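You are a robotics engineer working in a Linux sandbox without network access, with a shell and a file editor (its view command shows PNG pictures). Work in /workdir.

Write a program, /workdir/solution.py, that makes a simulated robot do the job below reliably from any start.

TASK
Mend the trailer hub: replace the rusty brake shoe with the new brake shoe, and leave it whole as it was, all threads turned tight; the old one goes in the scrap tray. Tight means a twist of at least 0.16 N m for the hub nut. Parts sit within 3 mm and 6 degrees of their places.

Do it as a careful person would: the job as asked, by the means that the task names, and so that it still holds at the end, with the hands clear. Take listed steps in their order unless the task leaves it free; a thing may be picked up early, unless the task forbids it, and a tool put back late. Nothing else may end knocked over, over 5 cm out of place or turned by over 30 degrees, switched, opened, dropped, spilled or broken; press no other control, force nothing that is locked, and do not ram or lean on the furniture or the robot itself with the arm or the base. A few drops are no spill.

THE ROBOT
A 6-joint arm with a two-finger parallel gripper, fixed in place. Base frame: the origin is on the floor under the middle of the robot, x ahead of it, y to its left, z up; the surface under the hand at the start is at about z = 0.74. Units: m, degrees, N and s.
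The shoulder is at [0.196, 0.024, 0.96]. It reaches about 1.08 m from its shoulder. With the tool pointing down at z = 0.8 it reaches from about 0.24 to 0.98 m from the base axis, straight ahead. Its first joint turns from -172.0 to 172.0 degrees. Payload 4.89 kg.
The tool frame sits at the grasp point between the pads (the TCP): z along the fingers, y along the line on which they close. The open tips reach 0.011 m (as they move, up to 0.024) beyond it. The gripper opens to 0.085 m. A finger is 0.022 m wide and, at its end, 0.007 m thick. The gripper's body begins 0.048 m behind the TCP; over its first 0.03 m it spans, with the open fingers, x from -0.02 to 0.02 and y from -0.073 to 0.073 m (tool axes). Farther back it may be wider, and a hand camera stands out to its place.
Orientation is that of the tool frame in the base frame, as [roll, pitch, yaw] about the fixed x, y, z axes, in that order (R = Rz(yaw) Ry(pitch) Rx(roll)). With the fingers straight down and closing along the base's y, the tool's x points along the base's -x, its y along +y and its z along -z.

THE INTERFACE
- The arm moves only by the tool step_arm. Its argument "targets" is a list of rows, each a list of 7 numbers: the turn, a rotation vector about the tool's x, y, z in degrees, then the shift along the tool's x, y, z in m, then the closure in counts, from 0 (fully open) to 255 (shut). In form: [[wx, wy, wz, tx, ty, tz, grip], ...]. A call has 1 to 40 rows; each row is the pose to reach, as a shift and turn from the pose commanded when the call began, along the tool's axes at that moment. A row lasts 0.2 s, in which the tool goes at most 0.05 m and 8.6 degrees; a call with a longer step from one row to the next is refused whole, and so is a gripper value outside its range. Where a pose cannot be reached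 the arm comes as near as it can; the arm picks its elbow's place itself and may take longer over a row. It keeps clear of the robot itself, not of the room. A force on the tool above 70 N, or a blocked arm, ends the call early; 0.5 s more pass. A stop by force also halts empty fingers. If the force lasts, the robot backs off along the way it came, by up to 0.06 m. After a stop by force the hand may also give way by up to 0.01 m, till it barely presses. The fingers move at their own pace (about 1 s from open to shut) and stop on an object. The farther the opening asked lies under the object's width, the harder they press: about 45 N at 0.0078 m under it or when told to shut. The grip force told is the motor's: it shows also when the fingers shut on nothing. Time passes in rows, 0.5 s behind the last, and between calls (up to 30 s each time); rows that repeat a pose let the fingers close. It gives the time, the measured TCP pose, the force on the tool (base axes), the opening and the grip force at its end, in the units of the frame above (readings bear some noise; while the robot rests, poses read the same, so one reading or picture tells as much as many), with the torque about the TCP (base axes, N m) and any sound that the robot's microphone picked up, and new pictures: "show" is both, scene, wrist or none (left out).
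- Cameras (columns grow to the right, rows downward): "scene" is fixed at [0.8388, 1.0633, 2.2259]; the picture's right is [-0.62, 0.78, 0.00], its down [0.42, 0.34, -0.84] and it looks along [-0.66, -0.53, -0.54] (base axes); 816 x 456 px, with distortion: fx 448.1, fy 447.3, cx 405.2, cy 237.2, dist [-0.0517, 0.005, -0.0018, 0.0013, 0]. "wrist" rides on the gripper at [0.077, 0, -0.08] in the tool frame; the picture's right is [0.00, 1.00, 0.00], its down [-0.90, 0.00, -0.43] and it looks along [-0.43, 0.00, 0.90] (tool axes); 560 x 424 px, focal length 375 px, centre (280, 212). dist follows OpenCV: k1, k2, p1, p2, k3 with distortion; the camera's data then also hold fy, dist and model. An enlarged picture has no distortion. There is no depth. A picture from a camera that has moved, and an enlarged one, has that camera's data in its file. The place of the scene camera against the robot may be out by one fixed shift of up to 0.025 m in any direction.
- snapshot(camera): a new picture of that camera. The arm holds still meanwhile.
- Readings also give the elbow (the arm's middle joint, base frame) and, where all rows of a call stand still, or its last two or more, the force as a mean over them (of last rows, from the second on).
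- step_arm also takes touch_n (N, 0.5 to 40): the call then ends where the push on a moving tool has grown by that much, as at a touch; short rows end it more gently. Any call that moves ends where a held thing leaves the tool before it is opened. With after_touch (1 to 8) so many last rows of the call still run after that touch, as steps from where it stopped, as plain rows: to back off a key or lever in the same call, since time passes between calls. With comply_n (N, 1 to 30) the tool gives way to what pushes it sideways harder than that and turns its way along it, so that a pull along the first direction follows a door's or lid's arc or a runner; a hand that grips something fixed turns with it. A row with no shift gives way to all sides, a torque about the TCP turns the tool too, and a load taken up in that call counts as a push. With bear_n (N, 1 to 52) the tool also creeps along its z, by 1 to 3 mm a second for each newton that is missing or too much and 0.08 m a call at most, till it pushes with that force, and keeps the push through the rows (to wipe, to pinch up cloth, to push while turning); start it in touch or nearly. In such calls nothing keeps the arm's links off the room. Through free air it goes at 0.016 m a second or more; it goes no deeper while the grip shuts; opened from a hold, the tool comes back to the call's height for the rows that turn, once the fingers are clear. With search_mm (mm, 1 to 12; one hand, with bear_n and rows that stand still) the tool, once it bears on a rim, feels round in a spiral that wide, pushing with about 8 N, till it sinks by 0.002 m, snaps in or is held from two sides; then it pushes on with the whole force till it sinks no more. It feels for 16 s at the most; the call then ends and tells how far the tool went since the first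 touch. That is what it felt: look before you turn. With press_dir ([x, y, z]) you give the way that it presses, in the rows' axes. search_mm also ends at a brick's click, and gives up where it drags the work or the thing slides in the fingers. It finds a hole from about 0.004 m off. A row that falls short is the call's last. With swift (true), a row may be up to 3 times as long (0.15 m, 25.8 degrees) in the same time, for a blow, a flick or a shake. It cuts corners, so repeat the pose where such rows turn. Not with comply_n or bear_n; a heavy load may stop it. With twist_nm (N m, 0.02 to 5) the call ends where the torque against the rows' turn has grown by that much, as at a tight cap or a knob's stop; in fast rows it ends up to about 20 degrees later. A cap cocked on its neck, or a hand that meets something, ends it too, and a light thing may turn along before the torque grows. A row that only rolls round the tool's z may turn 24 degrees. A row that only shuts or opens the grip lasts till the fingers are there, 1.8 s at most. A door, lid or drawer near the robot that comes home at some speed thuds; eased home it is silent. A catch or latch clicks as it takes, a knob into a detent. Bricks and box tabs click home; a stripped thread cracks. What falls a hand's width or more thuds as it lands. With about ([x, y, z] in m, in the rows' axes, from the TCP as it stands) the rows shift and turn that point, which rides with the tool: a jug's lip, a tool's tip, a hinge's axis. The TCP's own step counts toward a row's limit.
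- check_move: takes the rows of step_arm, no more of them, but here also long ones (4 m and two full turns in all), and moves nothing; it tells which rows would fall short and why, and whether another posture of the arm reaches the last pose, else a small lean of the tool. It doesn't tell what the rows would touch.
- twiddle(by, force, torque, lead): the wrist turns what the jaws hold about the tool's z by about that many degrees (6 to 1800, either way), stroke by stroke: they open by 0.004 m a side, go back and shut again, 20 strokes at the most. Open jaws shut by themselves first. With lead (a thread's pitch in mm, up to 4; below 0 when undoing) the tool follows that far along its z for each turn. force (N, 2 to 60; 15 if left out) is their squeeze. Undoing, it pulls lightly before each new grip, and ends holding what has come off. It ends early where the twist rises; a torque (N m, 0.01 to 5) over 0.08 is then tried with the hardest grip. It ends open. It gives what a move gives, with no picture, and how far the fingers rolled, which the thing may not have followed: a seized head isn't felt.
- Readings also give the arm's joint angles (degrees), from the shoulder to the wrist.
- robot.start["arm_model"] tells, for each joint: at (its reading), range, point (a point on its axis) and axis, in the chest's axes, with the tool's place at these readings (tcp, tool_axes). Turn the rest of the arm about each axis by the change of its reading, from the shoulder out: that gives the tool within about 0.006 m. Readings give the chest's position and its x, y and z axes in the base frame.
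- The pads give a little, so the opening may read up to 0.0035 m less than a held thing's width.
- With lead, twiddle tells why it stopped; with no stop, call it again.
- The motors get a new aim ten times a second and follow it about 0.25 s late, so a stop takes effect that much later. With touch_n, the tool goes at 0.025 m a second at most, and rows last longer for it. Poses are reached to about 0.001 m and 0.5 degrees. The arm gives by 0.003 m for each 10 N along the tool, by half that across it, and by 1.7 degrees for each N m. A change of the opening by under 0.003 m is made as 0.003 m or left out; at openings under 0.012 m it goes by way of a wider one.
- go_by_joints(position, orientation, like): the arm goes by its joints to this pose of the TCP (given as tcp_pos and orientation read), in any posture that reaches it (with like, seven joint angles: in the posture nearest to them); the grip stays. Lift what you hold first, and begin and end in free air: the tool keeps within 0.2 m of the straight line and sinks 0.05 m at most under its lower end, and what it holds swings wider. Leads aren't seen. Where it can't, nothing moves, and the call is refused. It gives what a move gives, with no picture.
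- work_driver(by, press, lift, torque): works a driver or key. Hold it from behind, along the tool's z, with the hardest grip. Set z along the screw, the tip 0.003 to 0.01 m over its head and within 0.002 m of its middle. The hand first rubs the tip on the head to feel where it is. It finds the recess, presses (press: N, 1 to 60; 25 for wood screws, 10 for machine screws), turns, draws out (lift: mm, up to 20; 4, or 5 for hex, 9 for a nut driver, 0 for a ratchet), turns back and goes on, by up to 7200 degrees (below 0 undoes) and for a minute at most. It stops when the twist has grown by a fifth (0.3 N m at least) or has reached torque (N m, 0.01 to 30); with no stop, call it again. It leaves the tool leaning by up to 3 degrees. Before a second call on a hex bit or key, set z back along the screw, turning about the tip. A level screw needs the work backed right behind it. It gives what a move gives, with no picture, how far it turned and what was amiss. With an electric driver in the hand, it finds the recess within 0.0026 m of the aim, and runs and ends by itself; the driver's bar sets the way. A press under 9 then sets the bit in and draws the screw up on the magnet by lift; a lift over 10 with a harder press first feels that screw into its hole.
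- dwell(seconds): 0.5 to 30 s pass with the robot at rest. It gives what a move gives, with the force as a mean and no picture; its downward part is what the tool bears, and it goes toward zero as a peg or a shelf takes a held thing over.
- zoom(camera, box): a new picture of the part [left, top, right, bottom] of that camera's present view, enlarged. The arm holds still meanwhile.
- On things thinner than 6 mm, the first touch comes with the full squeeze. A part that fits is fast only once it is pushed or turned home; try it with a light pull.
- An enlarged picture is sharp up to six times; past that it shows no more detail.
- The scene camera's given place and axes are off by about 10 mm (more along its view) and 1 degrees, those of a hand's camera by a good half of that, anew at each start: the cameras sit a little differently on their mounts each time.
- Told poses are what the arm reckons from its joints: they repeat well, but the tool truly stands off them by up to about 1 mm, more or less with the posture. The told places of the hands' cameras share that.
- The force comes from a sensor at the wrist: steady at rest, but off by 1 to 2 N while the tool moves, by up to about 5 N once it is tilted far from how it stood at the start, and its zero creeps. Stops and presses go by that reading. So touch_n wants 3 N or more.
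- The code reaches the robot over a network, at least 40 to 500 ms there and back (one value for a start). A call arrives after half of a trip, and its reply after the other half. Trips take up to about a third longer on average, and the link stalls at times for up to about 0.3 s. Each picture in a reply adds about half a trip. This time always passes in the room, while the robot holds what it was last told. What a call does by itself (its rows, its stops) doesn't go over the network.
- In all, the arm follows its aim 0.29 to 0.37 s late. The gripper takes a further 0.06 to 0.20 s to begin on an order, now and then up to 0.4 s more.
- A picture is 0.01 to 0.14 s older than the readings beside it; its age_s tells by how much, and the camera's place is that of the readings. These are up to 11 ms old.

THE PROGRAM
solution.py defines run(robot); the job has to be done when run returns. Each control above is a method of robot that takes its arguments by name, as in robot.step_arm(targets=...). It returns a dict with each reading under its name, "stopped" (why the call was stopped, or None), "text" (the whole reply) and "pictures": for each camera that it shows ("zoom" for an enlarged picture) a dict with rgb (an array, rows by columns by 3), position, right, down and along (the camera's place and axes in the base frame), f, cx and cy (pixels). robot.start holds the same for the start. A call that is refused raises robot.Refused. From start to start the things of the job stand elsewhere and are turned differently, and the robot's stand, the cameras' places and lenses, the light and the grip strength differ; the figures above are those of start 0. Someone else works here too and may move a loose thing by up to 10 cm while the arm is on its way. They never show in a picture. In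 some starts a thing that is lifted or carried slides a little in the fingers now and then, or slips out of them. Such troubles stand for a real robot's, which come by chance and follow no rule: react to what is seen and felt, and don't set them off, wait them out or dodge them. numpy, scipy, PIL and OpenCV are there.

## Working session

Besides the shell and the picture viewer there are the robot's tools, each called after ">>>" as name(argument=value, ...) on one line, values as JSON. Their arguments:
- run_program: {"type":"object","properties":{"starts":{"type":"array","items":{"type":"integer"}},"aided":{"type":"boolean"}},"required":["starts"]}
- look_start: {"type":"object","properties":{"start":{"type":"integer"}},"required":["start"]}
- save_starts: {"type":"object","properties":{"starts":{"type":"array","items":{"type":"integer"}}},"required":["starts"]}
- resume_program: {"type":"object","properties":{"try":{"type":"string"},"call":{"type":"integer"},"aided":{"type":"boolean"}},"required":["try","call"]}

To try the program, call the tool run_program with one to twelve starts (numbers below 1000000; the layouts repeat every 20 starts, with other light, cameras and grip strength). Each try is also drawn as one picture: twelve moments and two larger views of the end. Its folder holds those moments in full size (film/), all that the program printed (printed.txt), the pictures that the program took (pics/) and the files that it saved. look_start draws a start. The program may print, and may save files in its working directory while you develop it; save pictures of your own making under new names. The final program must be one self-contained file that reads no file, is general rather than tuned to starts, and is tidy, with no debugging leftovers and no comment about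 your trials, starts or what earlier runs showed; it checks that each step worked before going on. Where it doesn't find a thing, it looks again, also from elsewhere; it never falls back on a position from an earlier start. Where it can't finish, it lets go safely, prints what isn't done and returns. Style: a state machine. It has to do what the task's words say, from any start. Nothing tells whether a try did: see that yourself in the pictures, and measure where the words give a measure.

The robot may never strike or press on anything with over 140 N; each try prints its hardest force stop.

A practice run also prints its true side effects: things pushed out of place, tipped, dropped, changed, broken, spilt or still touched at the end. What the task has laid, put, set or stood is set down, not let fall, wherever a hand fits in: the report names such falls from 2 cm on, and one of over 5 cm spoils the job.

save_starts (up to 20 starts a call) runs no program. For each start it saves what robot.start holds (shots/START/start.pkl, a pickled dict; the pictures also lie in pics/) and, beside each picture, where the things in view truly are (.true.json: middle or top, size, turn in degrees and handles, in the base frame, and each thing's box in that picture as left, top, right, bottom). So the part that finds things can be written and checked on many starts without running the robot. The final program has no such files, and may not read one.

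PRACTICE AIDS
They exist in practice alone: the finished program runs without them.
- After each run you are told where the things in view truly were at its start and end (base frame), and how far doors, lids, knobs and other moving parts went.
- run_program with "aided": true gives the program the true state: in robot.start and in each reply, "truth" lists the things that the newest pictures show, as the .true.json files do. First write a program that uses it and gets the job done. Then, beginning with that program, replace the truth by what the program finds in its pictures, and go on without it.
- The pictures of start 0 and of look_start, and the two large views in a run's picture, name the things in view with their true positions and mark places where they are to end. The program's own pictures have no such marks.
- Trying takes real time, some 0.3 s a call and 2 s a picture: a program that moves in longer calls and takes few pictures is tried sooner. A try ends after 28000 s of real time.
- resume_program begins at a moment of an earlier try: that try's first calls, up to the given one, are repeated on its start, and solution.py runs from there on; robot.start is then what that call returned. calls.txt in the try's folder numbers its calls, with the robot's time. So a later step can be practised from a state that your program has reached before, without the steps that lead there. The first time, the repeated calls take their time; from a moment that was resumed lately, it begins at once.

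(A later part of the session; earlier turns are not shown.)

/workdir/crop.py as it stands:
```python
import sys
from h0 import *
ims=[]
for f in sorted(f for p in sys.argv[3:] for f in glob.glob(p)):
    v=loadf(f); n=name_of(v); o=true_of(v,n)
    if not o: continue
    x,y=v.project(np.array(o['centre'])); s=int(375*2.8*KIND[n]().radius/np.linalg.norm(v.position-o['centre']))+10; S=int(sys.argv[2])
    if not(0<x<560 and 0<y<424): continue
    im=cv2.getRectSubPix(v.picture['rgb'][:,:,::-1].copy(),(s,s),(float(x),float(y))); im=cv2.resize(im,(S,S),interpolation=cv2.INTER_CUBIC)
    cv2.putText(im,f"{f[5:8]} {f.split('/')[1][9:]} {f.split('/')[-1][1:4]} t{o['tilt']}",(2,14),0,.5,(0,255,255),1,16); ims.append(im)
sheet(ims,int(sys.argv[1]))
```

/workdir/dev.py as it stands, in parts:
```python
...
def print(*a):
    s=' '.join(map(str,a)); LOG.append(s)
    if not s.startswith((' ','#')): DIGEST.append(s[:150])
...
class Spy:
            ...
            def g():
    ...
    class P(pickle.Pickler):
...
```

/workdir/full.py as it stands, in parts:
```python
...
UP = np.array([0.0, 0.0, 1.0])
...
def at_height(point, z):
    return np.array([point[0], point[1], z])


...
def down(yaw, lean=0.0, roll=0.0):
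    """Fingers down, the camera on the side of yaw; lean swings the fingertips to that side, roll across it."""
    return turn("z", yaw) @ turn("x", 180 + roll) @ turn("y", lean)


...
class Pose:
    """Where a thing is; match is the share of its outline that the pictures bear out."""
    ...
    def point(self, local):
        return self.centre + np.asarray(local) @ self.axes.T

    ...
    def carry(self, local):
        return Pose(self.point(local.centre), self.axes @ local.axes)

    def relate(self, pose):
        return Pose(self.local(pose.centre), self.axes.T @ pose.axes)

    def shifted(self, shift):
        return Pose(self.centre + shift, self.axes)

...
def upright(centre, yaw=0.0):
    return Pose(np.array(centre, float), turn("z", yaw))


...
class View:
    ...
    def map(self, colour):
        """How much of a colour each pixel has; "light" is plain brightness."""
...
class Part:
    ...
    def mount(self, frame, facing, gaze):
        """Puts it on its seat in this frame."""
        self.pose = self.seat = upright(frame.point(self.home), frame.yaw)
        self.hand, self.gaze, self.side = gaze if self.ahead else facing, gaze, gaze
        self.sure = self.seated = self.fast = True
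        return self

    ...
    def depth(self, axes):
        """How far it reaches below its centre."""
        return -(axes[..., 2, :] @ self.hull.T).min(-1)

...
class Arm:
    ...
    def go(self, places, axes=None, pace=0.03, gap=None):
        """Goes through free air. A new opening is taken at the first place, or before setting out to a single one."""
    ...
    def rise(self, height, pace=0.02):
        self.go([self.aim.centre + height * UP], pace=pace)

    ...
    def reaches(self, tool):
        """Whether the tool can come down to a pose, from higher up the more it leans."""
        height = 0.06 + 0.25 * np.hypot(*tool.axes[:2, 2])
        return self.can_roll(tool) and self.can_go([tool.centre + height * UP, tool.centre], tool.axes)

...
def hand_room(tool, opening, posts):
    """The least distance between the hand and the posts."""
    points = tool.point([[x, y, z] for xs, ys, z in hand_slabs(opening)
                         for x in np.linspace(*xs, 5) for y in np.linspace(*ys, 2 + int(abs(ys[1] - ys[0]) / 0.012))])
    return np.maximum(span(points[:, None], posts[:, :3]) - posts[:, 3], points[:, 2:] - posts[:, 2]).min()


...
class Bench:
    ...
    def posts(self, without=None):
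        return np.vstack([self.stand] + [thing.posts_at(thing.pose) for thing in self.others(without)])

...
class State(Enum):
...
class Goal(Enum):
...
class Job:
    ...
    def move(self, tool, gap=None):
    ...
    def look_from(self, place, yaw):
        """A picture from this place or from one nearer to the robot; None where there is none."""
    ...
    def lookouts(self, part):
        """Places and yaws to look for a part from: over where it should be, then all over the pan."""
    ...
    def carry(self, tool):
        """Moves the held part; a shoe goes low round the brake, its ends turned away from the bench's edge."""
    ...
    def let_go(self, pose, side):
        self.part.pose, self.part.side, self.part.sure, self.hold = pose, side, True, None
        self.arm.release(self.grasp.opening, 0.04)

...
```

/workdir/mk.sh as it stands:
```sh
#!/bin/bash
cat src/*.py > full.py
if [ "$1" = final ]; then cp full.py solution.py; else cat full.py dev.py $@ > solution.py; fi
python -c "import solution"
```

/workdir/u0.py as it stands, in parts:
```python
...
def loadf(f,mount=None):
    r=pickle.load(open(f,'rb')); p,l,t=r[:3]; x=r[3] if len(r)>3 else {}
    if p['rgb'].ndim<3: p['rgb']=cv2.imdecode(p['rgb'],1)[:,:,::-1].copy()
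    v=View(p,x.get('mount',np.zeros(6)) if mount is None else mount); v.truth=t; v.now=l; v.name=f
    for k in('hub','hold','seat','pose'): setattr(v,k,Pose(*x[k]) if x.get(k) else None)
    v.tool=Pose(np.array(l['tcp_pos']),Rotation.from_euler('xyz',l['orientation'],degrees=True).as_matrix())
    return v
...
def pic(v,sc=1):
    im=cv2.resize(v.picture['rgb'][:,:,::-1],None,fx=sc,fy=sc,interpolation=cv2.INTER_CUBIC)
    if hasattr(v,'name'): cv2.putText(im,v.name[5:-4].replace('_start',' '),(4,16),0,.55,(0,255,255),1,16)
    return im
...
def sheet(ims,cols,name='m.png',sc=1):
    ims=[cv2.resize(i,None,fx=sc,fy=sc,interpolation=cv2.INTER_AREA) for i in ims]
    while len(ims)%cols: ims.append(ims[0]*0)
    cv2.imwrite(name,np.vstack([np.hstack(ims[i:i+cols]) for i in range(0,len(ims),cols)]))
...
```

View /workdir/m.png

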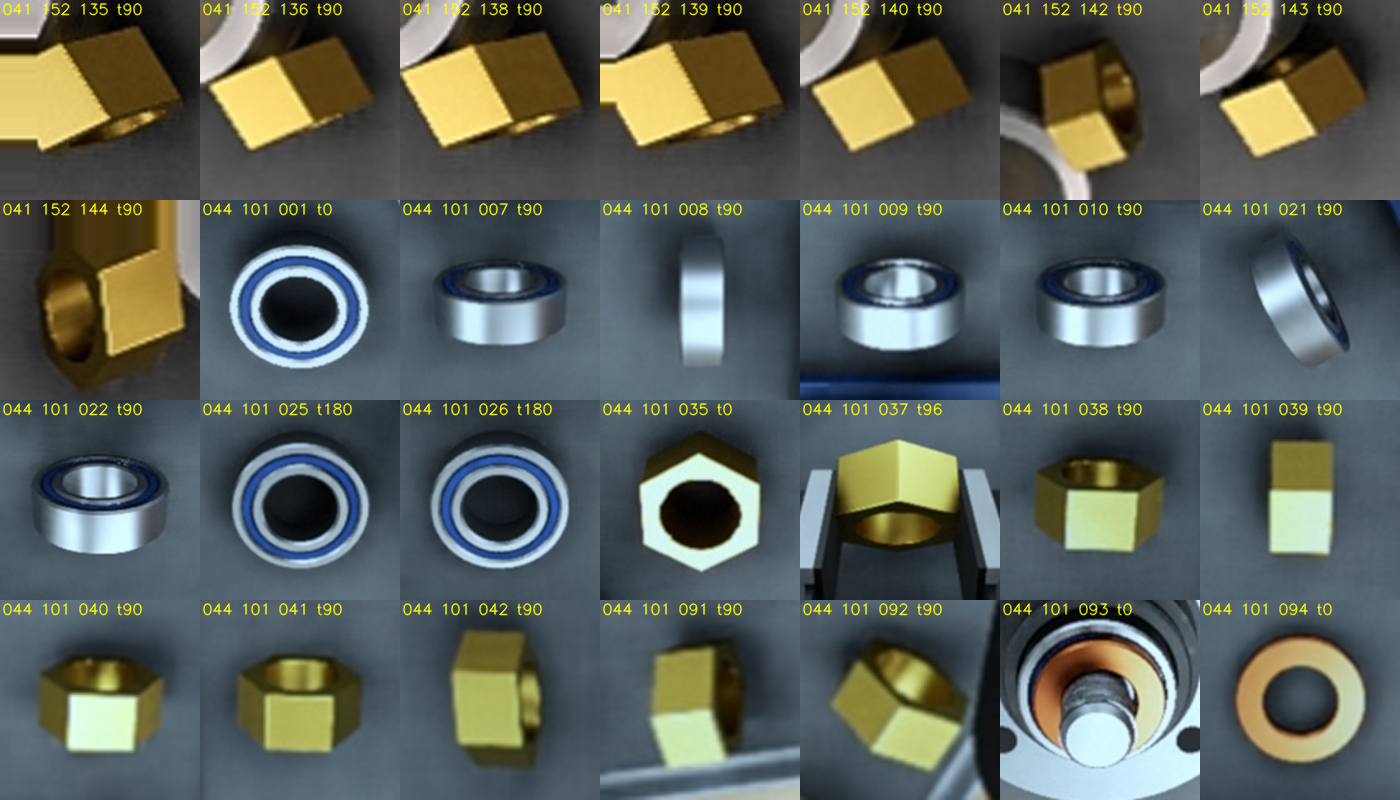

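```bash
cd /workdir && cat > shoe1.py <<'E'
def prepare(J,spy):
    J.plan=[(Goal.HUB,None),(Goal.FOUND,J.tray),(Goal.FOUND,J.new_shoe),(Goal.FITTED,J.new_shoe)]
    f=J.next
    def nxt():
        s=f()
        if J.goal is Goal.FITTED and s is not State.DONE:
            p=J.new_shoe; P=p.pose; p.mount(J.hub.carry(upright([0,0,0],180)),J.facing,J.facing); p.pose,p.seated=P,False
        return s
    J.next=nxt
    def loosen():
        p,a=J.part,J.arm; r=spy.rng; a.rise(.1); kind=int(round(J.hub.centre[0]*1000+J.hub.centre[1]*300))%3
        want=[-1,-1,1][kind]
        tilt=max(((0,65),(0,-65)),key=lambda t:want*(down(0,*t)@J.hold.axes)[2,0])
        for u,yaw in product((-.22,-.28),(90,-90)):
            axes=down(J.hub.yaw+yaw+r.uniform(-20,20),*tilt); P=Pose(np.zeros(3),axes).carry(J.hold)
            tool=Pose(at_height(J.hub.point([u,0.02,0])-P.point(p.middle),J.bench.level+(.075 if want<0 else .085)),axes)
            if hand_room(tool,.085,J.bench.posts(p))>.02 and a.reaches(tool): break
        else: print('no place'); return State.DONE
        J.move(tool.shifted(.03*UP)); a.go([tool.centre]); P=tool.carry(J.hold); J.grasp.opening=.05
        J.let_go(Pose(P.centre-.04*UP,P.axes),J.facing); a.rise(.03)
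        def tt():
            o=[o for o in spy.truth if o['name']=='brake shoe']; return o and o[0]
        for place,yaw in list(J.lookouts(p))[:5]: J.look_from(place,yaw)
        o=tt(); print('kind',kind,o)
        if o:
            for spin in (0,60,-60): J.look_from(np.array(o['centre'])+.07*UP,J.facing+spin)
        return State.DONE
    J.loosen=loosen
E
./mk.sh shoe1.py
```

```text
(no output)
```

>>> run_program(starts=[102,103,107,108,111,114], aided=true)

```text
start 102: the program ran to its end; ended at 148 s after 80 calls; force stops 0; side effects: none; picture: runs/045_start102/film.png
truly, at the start (base frame, m): brake shoe middle [0.792, -0.001, 0.761], turned 33.0 degrees; brake drum middle [0.735, -0.212, 0.815], turned -135.0 degrees; dust cap middle [0.735, -0.212, 0.87], turned -135.0 degrees; shoe scrap top [0.919, 0.078, 0.749], turned -135.0 degrees
truly, at the end (base frame, m): brake shoe middle [0.58, -0.342, 0.761], turned -163.0 degrees; brake drum middle [0.735, -0.212, 0.815], turned -135.0 degrees; dust cap middle [0.735, -0.212, 0.87], turned -135.0 degrees; shoe scrap top [0.919, 0.078, 0.749], turned -135.0 degrees; stub axle stand middle [0.735, -0.212, 0.816], turned -135.0 degrees; brake pan middle [0.721, -0.198, 0.746], turned -135.0 degrees; brake leaflet middle [0.92, -0.428, 0.873], turned -140.0 degrees
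kind 0 {'name': 'brake shoe', 'centre': [0.58, -0.342, 0.761], 'size': [0.061, 0.148, 0.033], 'yaw': -163.0, 'tilt': 0, 'foot_top_z': [0.745, 0.778]}
The hub has its new shoe and is whole again; the rusty shoe is in the scrap tray.
END t 148.1 calls 80

start 103: the program ran to its end; ended at 94 s after 54 calls; force stops 0; side effects: none; picture: runs/045_start103/film.png
truly, at the start (base frame, m): brake shoe middle [0.794, -0.168, 0.761], turned -135.0 degrees; brake drum middle [0.736, -0.353, 0.815], turned -135.0 degrees; dust cap middle [0.736, -0.353, 0.87], turned -135.0 degrees; shoe scrap top [0.919, -0.063, 0.749], turned -135.0 degrees; stub axle stand middle [0.736, -0.353, 0.816], turned -135.0 degrees
truly, at the end (base frame, m): brake shoe middle [0.794, -0.168, 0.761], turned -135.0 degrees; brake drum middle [0.736, -0.353, 0.815], turned -135.0 degrees; dust cap middle [0.736, -0.353, 0.87], turned -135.0 degrees; shoe scrap top [0.919, -0.063, 0.749], turned -135.0 degrees; stub axle stand middle [0.736, -0.353, 0.816], turned -135.0 degrees; brake pan middle [0.721, -0.339, 0.746], turned -135.0 degrees; scrap tray middle [0.919, -0.063, 0.76], turned -135.0 degrees; brake leaflet middle [1.001, -0.507, 0.873], turned -138.0 degrees
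no place
The hub has its new shoe and is whole again; the rusty shoe is in the scrap tray.
END t 94.3 calls 54

start 107: the program ran to its end; ended at 162 s after 97 calls; force stops 0; side effects: none; picture: runs/045_start107/film.png
truly, at the start (base frame, m): brake shoe middle [0.782, -0.188, 0.761], turned -157.0 degrees; brake drum middle [0.665, -0.354, 0.815], turned -135.0 degrees; dust cap middle [0.665, -0.354, 0.87], turned -135.0 degrees; shoe scrap top [0.849, -0.064, 0.749], turned -135.0 degrees
truly, at the end (base frame, m): brake shoe middle [0.502, -0.472, 0.761], turned -138.0 degrees; brake drum middle [0.665, -0.354, 0.815], turned -135.0 degrees; dust cap middle [0.665, -0.354, 0.87], turned -135.0 degrees; shoe scrap top [0.849, -0.064, 0.749], turned -135.0 degrees; stub axle stand middle [0.665, -0.354, 0.816], turned -135.0 degrees; brake pan middle [0.651, -0.339, 0.746], turned -135.0 degrees; brake leaflet middle [0.921, -0.527, 0.873], turned -124.0 degrees
kind 0 {'name': 'brake shoe', 'centre': [0.502, -0.472, 0.761], 'size': [0.061, 0.148, 0.033], 'yaw': -138.0, 'tilt': 0, 'foot_top_z': [0.745, 0.778]}
The hub has its new shoe and is whole again; the rusty shoe is in the scrap tray.
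END t 162.1 calls 97

start 108: the program ran to its end; ended at 125 s after 84 calls; force stops 0; side effects: none; picture: runs/045_start108/film.png
truly, at the start (base frame, m): brake shoe middle [0.881, -0.068, 0.761], turned -121.0 degrees; brake drum middle [0.806, -0.283, 0.815], turned -135.0 degrees; dust cap middle [0.806, -0.283, 0.87], turned -135.0 degrees; shoe scrap top [0.99, 0.007, 0.749], turned -135.0 degrees
truly, at the end (base frame, m): brake shoe middle [0.652, -0.412, 0.761], turned -160.0 degrees; brake drum middle [0.806, -0.283, 0.815], turned -135.0 degrees; dust cap middle [0.806, -0.283, 0.87], turned -135.0 degrees; shoe scrap top [0.99, 0.007, 0.749], turned -135.0 degrees; stub axle stand middle [0.806, -0.283, 0.816], turned -135.0 degrees; brake pan middle [0.792, -0.269, 0.746], turned -135.0 degrees; brake leaflet middle [1.041, -0.507, 0.873], turned -143.0 degrees
kind 1 {'name': 'brake shoe', 'centre': [0.652, -0.412, 0.761], 'size': [0.061, 0.148, 0.033], 'yaw': -160.0, 'tilt': 0, 'foot_top_z': [0.745, 0.778]}
The hub has its new shoe and is whole again; the rusty shoe is in the scrap tray.
END t 124.5 calls 84

start 111: the program ran to its end; ended at 108 s after 54 calls; force stops 0; side effects: none; picture: runs/045_start111/film.png
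truly, at the start (base frame, m): brake shoe middle [0.442, -0.53, 0.761], turned 180.0 degrees; brake drum middle [0.27, -0.62, 0.815], turned 180.0 degrees; dust cap middle [0.27, -0.62, 0.87], turned 180.0 degrees; shoe scrap top [0.605, -0.545, 0.749], turned 180.0 degrees; stub axle stand middle [0.27, -0.62, 0.816], turned 180.0 degrees; brake pan middle [0.27, -0.6, 0.746], turned 180.0 degrees; scrap tray middle [0.605, -0.545, 0.76], turned 180.0 degrees
truly, at the end (base frame, m): brake shoe middle [0.442, -0.531, 0.761], turned 180.0 degrees; brake drum middle [0.27, -0.62, 0.815], turned 180.0 degrees; dust cap middle [0.27, -0.62, 0.87], turned 180.0 degrees; shoe scrap top [0.605, -0.545, 0.749], turned 180.0 degrees; stub axle stand middle [0.27, -0.62, 0.816], turned 180.0 degrees; brake pan middle [0.27, -0.6, 0.746], turned 180.0 degrees; scrap tray middle [0.605, -0.545, 0.76], turned 180.0 degrees; brake leaflet middle [0.291, -0.92, 0.873], turned 178.0 degrees
no place
The hub has its new shoe and is whole again; the rusty shoe is in the scrap tray.
END t 107.9 calls 54

start 114: the program ran to its end; ended at 121 s after 80 calls; force stops 0; side effects: none; picture: runs/045_start114/film.png
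truly, at the start (base frame, m): brake shoe middle [0.796, -0.277, 0.761], turned -135.0 degrees; brake drum middle [0.665, -0.424, 0.815], turned -135.0 degrees; dust cap middle [0.665, -0.424, 0.87], turned -135.0 degrees; shoe scrap top [0.849, -0.134, 0.749], turned -135.0 degrees
truly, at the end (base frame, m): brake shoe middle [0.511, -0.555, 0.761], turned -164.0 degrees; brake drum middle [0.665, -0.424, 0.815], turned -135.0 degrees; dust cap middle [0.665, -0.424, 0.87], turned -135.0 degrees; shoe scrap top [0.849, -0.134, 0.749], turned -135.0 degrees; stub axle stand middle [0.665, -0.424, 0.816], turned -135.0 degrees; brake pan middle [0.651, -0.41, 0.746], turned -135.0 degrees; brake leaflet middle [0.907, -0.639, 0.873], turned -129.0 degrees
kind 1 {'name': 'brake shoe', 'centre': [0.511, -0.555, 0.761], 'size': [0.061, 0.148, 0.033], 'yaw': -164.0, 'tilt': 0, 'foot_top_z': [0.745, 0.778]}
The hub has its new shoe and is whole again; the rusty shoe is in the scrap tray.
END t 120.7 calls 80
```

```bash
cd /workdir && ls runs/045_start102/*.pkl | tail -9; python crop.py 8 200 'runs/045*/v*GRIP*'
```

```text
runs/045_start102/v013_APPROACH_new-brake-shoe.pkl
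runs/045_start102/v014_GRIP_new-brake-shoe.pkl
runs/045_start102/v015_GRIP_new-brake-shoe.pkl
runs/045_start102/v016_GRIP_new-brake-shoe.pkl
runs/045_start102/v017_GRIP_new-brake-shoe.pkl
runs/045_start102/v018_GRIP_new-brake-shoe.pkl
runs/045_start102/v019_GRIP_new-brake-shoe.pkl
runs/045_start102/v020_GRIP_new-brake-shoe.pkl
runs/045_start102/v021_GRIP_new-brake-shoe.pkl
```

View /workdir/m.png

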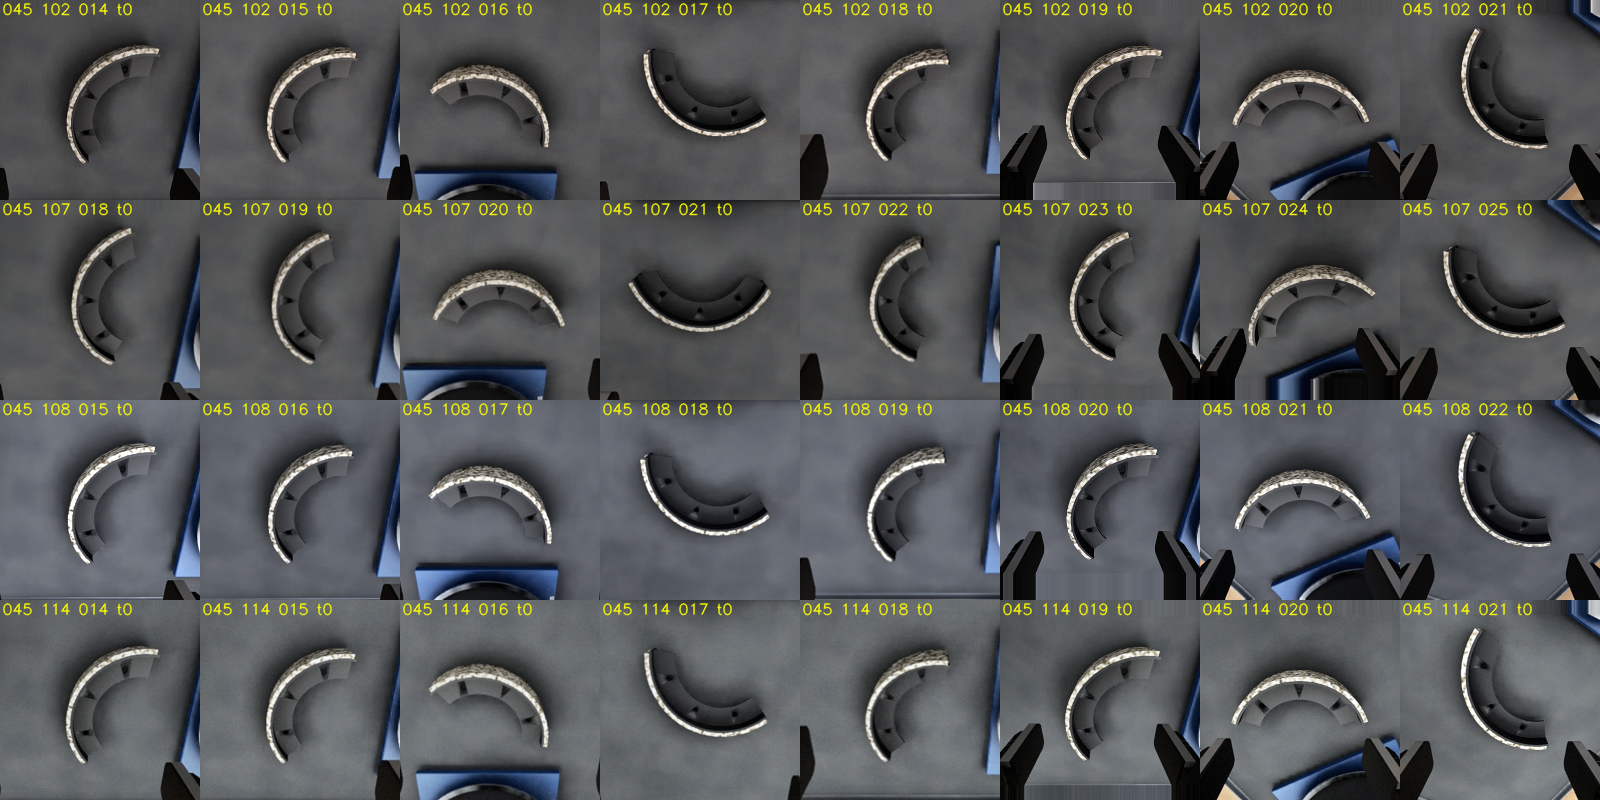

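```bash
cd /workdir && python - <<'E'
s=open('shoe1.py').read()
s=s.replace("p.pose,p.seated=P,False\n","""p.pose,p.seated=P,False
            p.sides=(58,-58); g=p.grasps; J.want=1 if round(J.hub.centre[1],2)in(-.28,-.42) else -1
            p.grasps=lambda P:[x for x in g(P) if J.want*(down(0,88)@x.tool.relate(P).axes)[2,0]>0]
""")
a=s.index("; kind=int"); b=s.index("            if hand_room")
s=s[:a]+"""; kind=J.want
        for u,yaw in product((-.22,-.28),(-90,-60,0)):
            axes=down(J.hub.yaw+yaw+r.uniform(-15,15),88); P=Pose(np.zeros(3),axes).carry(J.hold)
            tool=Pose(at_height(J.hub.point([u,0.02,0])-P.point(p.middle),J.bench.level+max(.065,p.depth(P.axes)-P.centre[2]+.004)),axes)
"""+s[b:]
open('shoe1.py','w').write(s)
E
./mk.sh shoe1.py
```

```text
(no output)
```

>>> run_program(starts=[102,103,108,111,114], aided=true)

```text
start 102: the program ran to its end; ended at 151 s after 82 calls; force stops 0; side effects: none; picture: runs/046_start102/film.png
truly, at the start (base frame, m): brake shoe middle [0.792, -0.001, 0.761], turned 33.0 degrees; brake drum middle [0.735, -0.212, 0.815], turned -135.0 degrees; dust cap middle [0.735, -0.212, 0.87], turned -135.0 degrees; shoe scrap top [0.919, 0.078, 0.749], turned -135.0 degrees
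truly, at the end (base frame, m): brake shoe middle [0.547, -0.333, 0.775], turned -47.0 degrees; brake drum middle [0.735, -0.212, 0.815], turned -135.0 degrees; dust cap middle [0.735, -0.212, 0.87], turned -135.0 degrees; shoe scrap top [0.919, 0.078, 0.749], turned -135.0 degrees; stub axle stand middle [0.735, -0.212, 0.816], turned -135.0 degrees; brake pan middle [0.721, -0.198, 0.746], turned -135.0 degrees; brake leaflet middle [0.92, -0.428, 0.873], turned -140.0 degrees
kind -1 {'name': 'brake shoe', 'centre': [0.547, -0.333, 0.775], 'size': [0.061, 0.148, 0.033], 'yaw': -47.0, 'tilt': 90, 'foot_top_z': [0.736, 0.815]
The hub has its new shoe and is whole again; the rusty shoe is in the scrap tray.
END t 150.4 calls 82

start 103: the program ran to its end; ended at 239 s after 98 calls; force stops 0; side effects: none; picture: runs/046_start103/film.png
truly, at the start (base frame, m): brake shoe middle [0.794, -0.168, 0.761], turned -135.0 degrees; brake drum middle [0.736, -0.353, 0.815], turned -135.0 degrees; dust cap middle [0.736, -0.353, 0.87], turned -135.0 degrees; shoe scrap top [0.919, -0.063, 0.749], turned -135.0 degrees; stub axle stand middle [0.736, -0.353, 0.816], turned -135.0 degrees
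truly, at the end (base frame, m): brake shoe middle [0.565, -0.468, 0.775], turned -91.0 degrees; brake drum middle [0.736, -0.353, 0.815], turned -135.0 degrees; dust cap middle [0.736, -0.353, 0.87], turned -135.0 degrees; shoe scrap top [0.919, -0.063, 0.749], turned -135.0 degrees; stub axle stand middle [0.736, -0.353, 0.816], turned -135.0 degrees; brake pan middle [0.721, -0.339, 0.746], turned -135.0 degrees; brake leaflet middle [1.001, -0.507, 0.873], turned -138.0 degrees
kind -1 {'name': 'brake shoe', 'centre': [0.565, -0.468, 0.775], 'size': [0.061, 0.148, 0.033], 'yaw': -91.0, 'tilt': 90, 'foot_top_z': [0.736, 0.815]
The hub has its new shoe and is whole again; the rusty shoe is in the scrap tray.
END t 239.1 calls 98

start 108: the program ran to its end; ended at 94 s after 61 calls; force stops 0; side effects: none; picture: runs/046_start108/film.png
truly, at the start (base frame, m): brake shoe middle [0.881, -0.068, 0.761], turned -121.0 degrees; brake drum middle [0.806, -0.283, 0.815], turned -135.0 degrees; dust cap middle [0.806, -0.283, 0.87], turned -135.0 degrees; shoe scrap top [0.99, 0.007, 0.749], turned -135.0 degrees
truly, at the end (base frame, m): brake shoe middle [0.881, -0.069, 0.761], turned -120.0 degrees; brake drum middle [0.806, -0.283, 0.815], turned -135.0 degrees; dust cap middle [0.806, -0.283, 0.87], turned -135.0 degrees; shoe scrap top [0.99, 0.007, 0.749], turned -135.0 degrees; scrap tray middle [0.99, 0.007, 0.76], turned -135.0 degrees; stub axle stand middle [0.806, -0.283, 0.816], turned -135.0 degrees; brake pan middle [0.792, -0.269, 0.746], turned -135.0 degrees; brake leaflet middle [1.041, -0.507, 0.873], turned -143.0 degrees
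no place
The hub has its new shoe and is whole again; the rusty shoe is in the scrap tray.
END t 93.6 calls 61

start 111: the program ran to its end; ended at 111 s after 58 calls; force stops 0; side effects: none; picture: runs/046_start111/film.png
truly, at the start (base frame, m): brake shoe middle [0.442, -0.53, 0.761], turned 180.0 degrees; brake drum middle [0.27, -0.62, 0.815], turned 180.0 degrees; dust cap middle [0.27, -0.62, 0.87], turned 180.0 degrees; shoe scrap top [0.605, -0.545, 0.749], turned 180.0 degrees; stub axle stand middle [0.27, -0.62, 0.816], turned 180.0 degrees; brake pan middle [0.27, -0.6, 0.746], turned 180.0 degrees; scrap tray middle [0.605, -0.545, 0.76], turned 180.0 degrees
truly, at the end (base frame, m): brake shoe middle [0.442, -0.531, 0.761], turned 179.0 degrees; brake drum middle [0.27, -0.62, 0.815], turned 180.0 degrees; dust cap middle [0.27, -0.62, 0.87], turned 180.0 degrees; shoe scrap top [0.605, -0.545, 0.749], turned 180.0 degrees; scrap tray middle [0.605, -0.545, 0.76], turned 180.0 degrees; stub axle stand middle [0.27, -0.62, 0.816], turned 180.0 degrees; brake pan middle [0.27, -0.6, 0.746], turned 180.0 degrees
no place
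The hub has its new shoe and is whole again; the rusty shoe is in the scrap tray.
END t 110.9 calls 58

start 114: the program ran to its end; ended at 163 s after 106 calls; force stops 0; side effects: none; picture: runs/046_start114/film.png
truly, at the start (base frame, m): brake shoe middle [0.796, -0.277, 0.761], turned -135.0 degrees; brake drum middle [0.665, -0.424, 0.815], turned -135.0 degrees; dust cap middle [0.665, -0.424, 0.87], turned -135.0 degrees; shoe scrap top [0.849, -0.134, 0.749], turned -135.0 degrees
truly, at the end (base frame, m): brake shoe middle [0.516, -0.572, 0.761], turned 12.0 degrees; brake drum middle [0.665, -0.424, 0.815], turned -135.0 degrees; dust cap middle [0.665, -0.424, 0.87], turned -135.0 degrees; shoe scrap top [0.849, -0.134, 0.749], turned -135.0 degrees; stub axle stand middle [0.665, -0.424, 0.816], turned -135.0 degrees; brake pan middle [0.651, -0.41, 0.746], turned -135.0 degrees; brake leaflet middle [0.907, -0.639, 0.873], turned -129.0 degrees
kind 1 {'name': 'brake shoe', 'centre': [0.516, -0.572, 0.761], 'size': [0.061, 0.148, 0.033], 'yaw': 12.0, 'tilt': 0, 'foot_top_z': [0.745, 0.778]}
The hub has its new shoe and is whole again; the rusty shoe is in the scrap tray.
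END t 162.5 calls 106
```

```bash
cd /workdir && python crop.py 8 200 'runs/046*/v*GRIP*'
```

```text
(no output)
```

View /workdir/m.png

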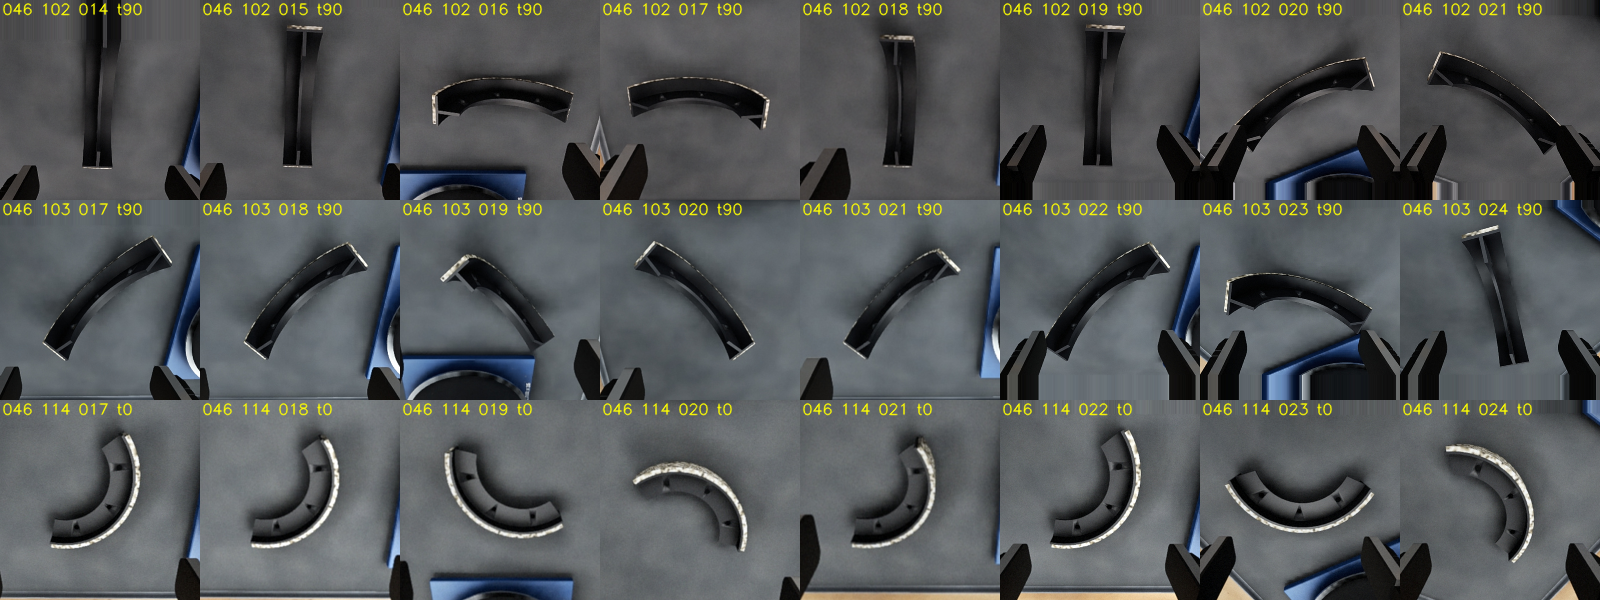

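```bash
cd /workdir && cat > x2.py <<'E'
from u0 import *
ims=[]
for f in ['runs/041_start146/v043*','runs/041_start146/v044*','runs/046_start102/v020*','runs/044*/v039*']:
    v=loadf(glob.glob(f)[0]); L=v.map('light')
    sp=np.sqrt(np.maximum(cv2.cornerMinEigenVal(L,9),0)); print(np.percentile(sp,[50,90,95,99]))
    sp=cv2.morphologyEx(np.clip(25*sp-.1,0,.3),cv2.MORPH_OPEN,cv2.getStructuringElement(2,(15,15)))
    dark=.5*np.clip(1-L/np.median(L),0,1)
    g=lambda m:cv2.cvtColor((np.clip(m,0,1)*255).astype('u1'),8)
    ims+=[pic(v),g(sp*3),g(dark*2),g((2*v.map('gold')+L)/1.6)]
sheet(ims,4,sc=.7)
E
python x2.py
```

```text
[0.00495696 0.05361599 0.1004191  0.17241053]
[0.0050327  0.05201631 0.09458681 0.17147546]
[0.00401181 0.00791794 0.01471415 0.04990793]
[0.00350985 0.01151124 0.02425001 0.06635528]
```

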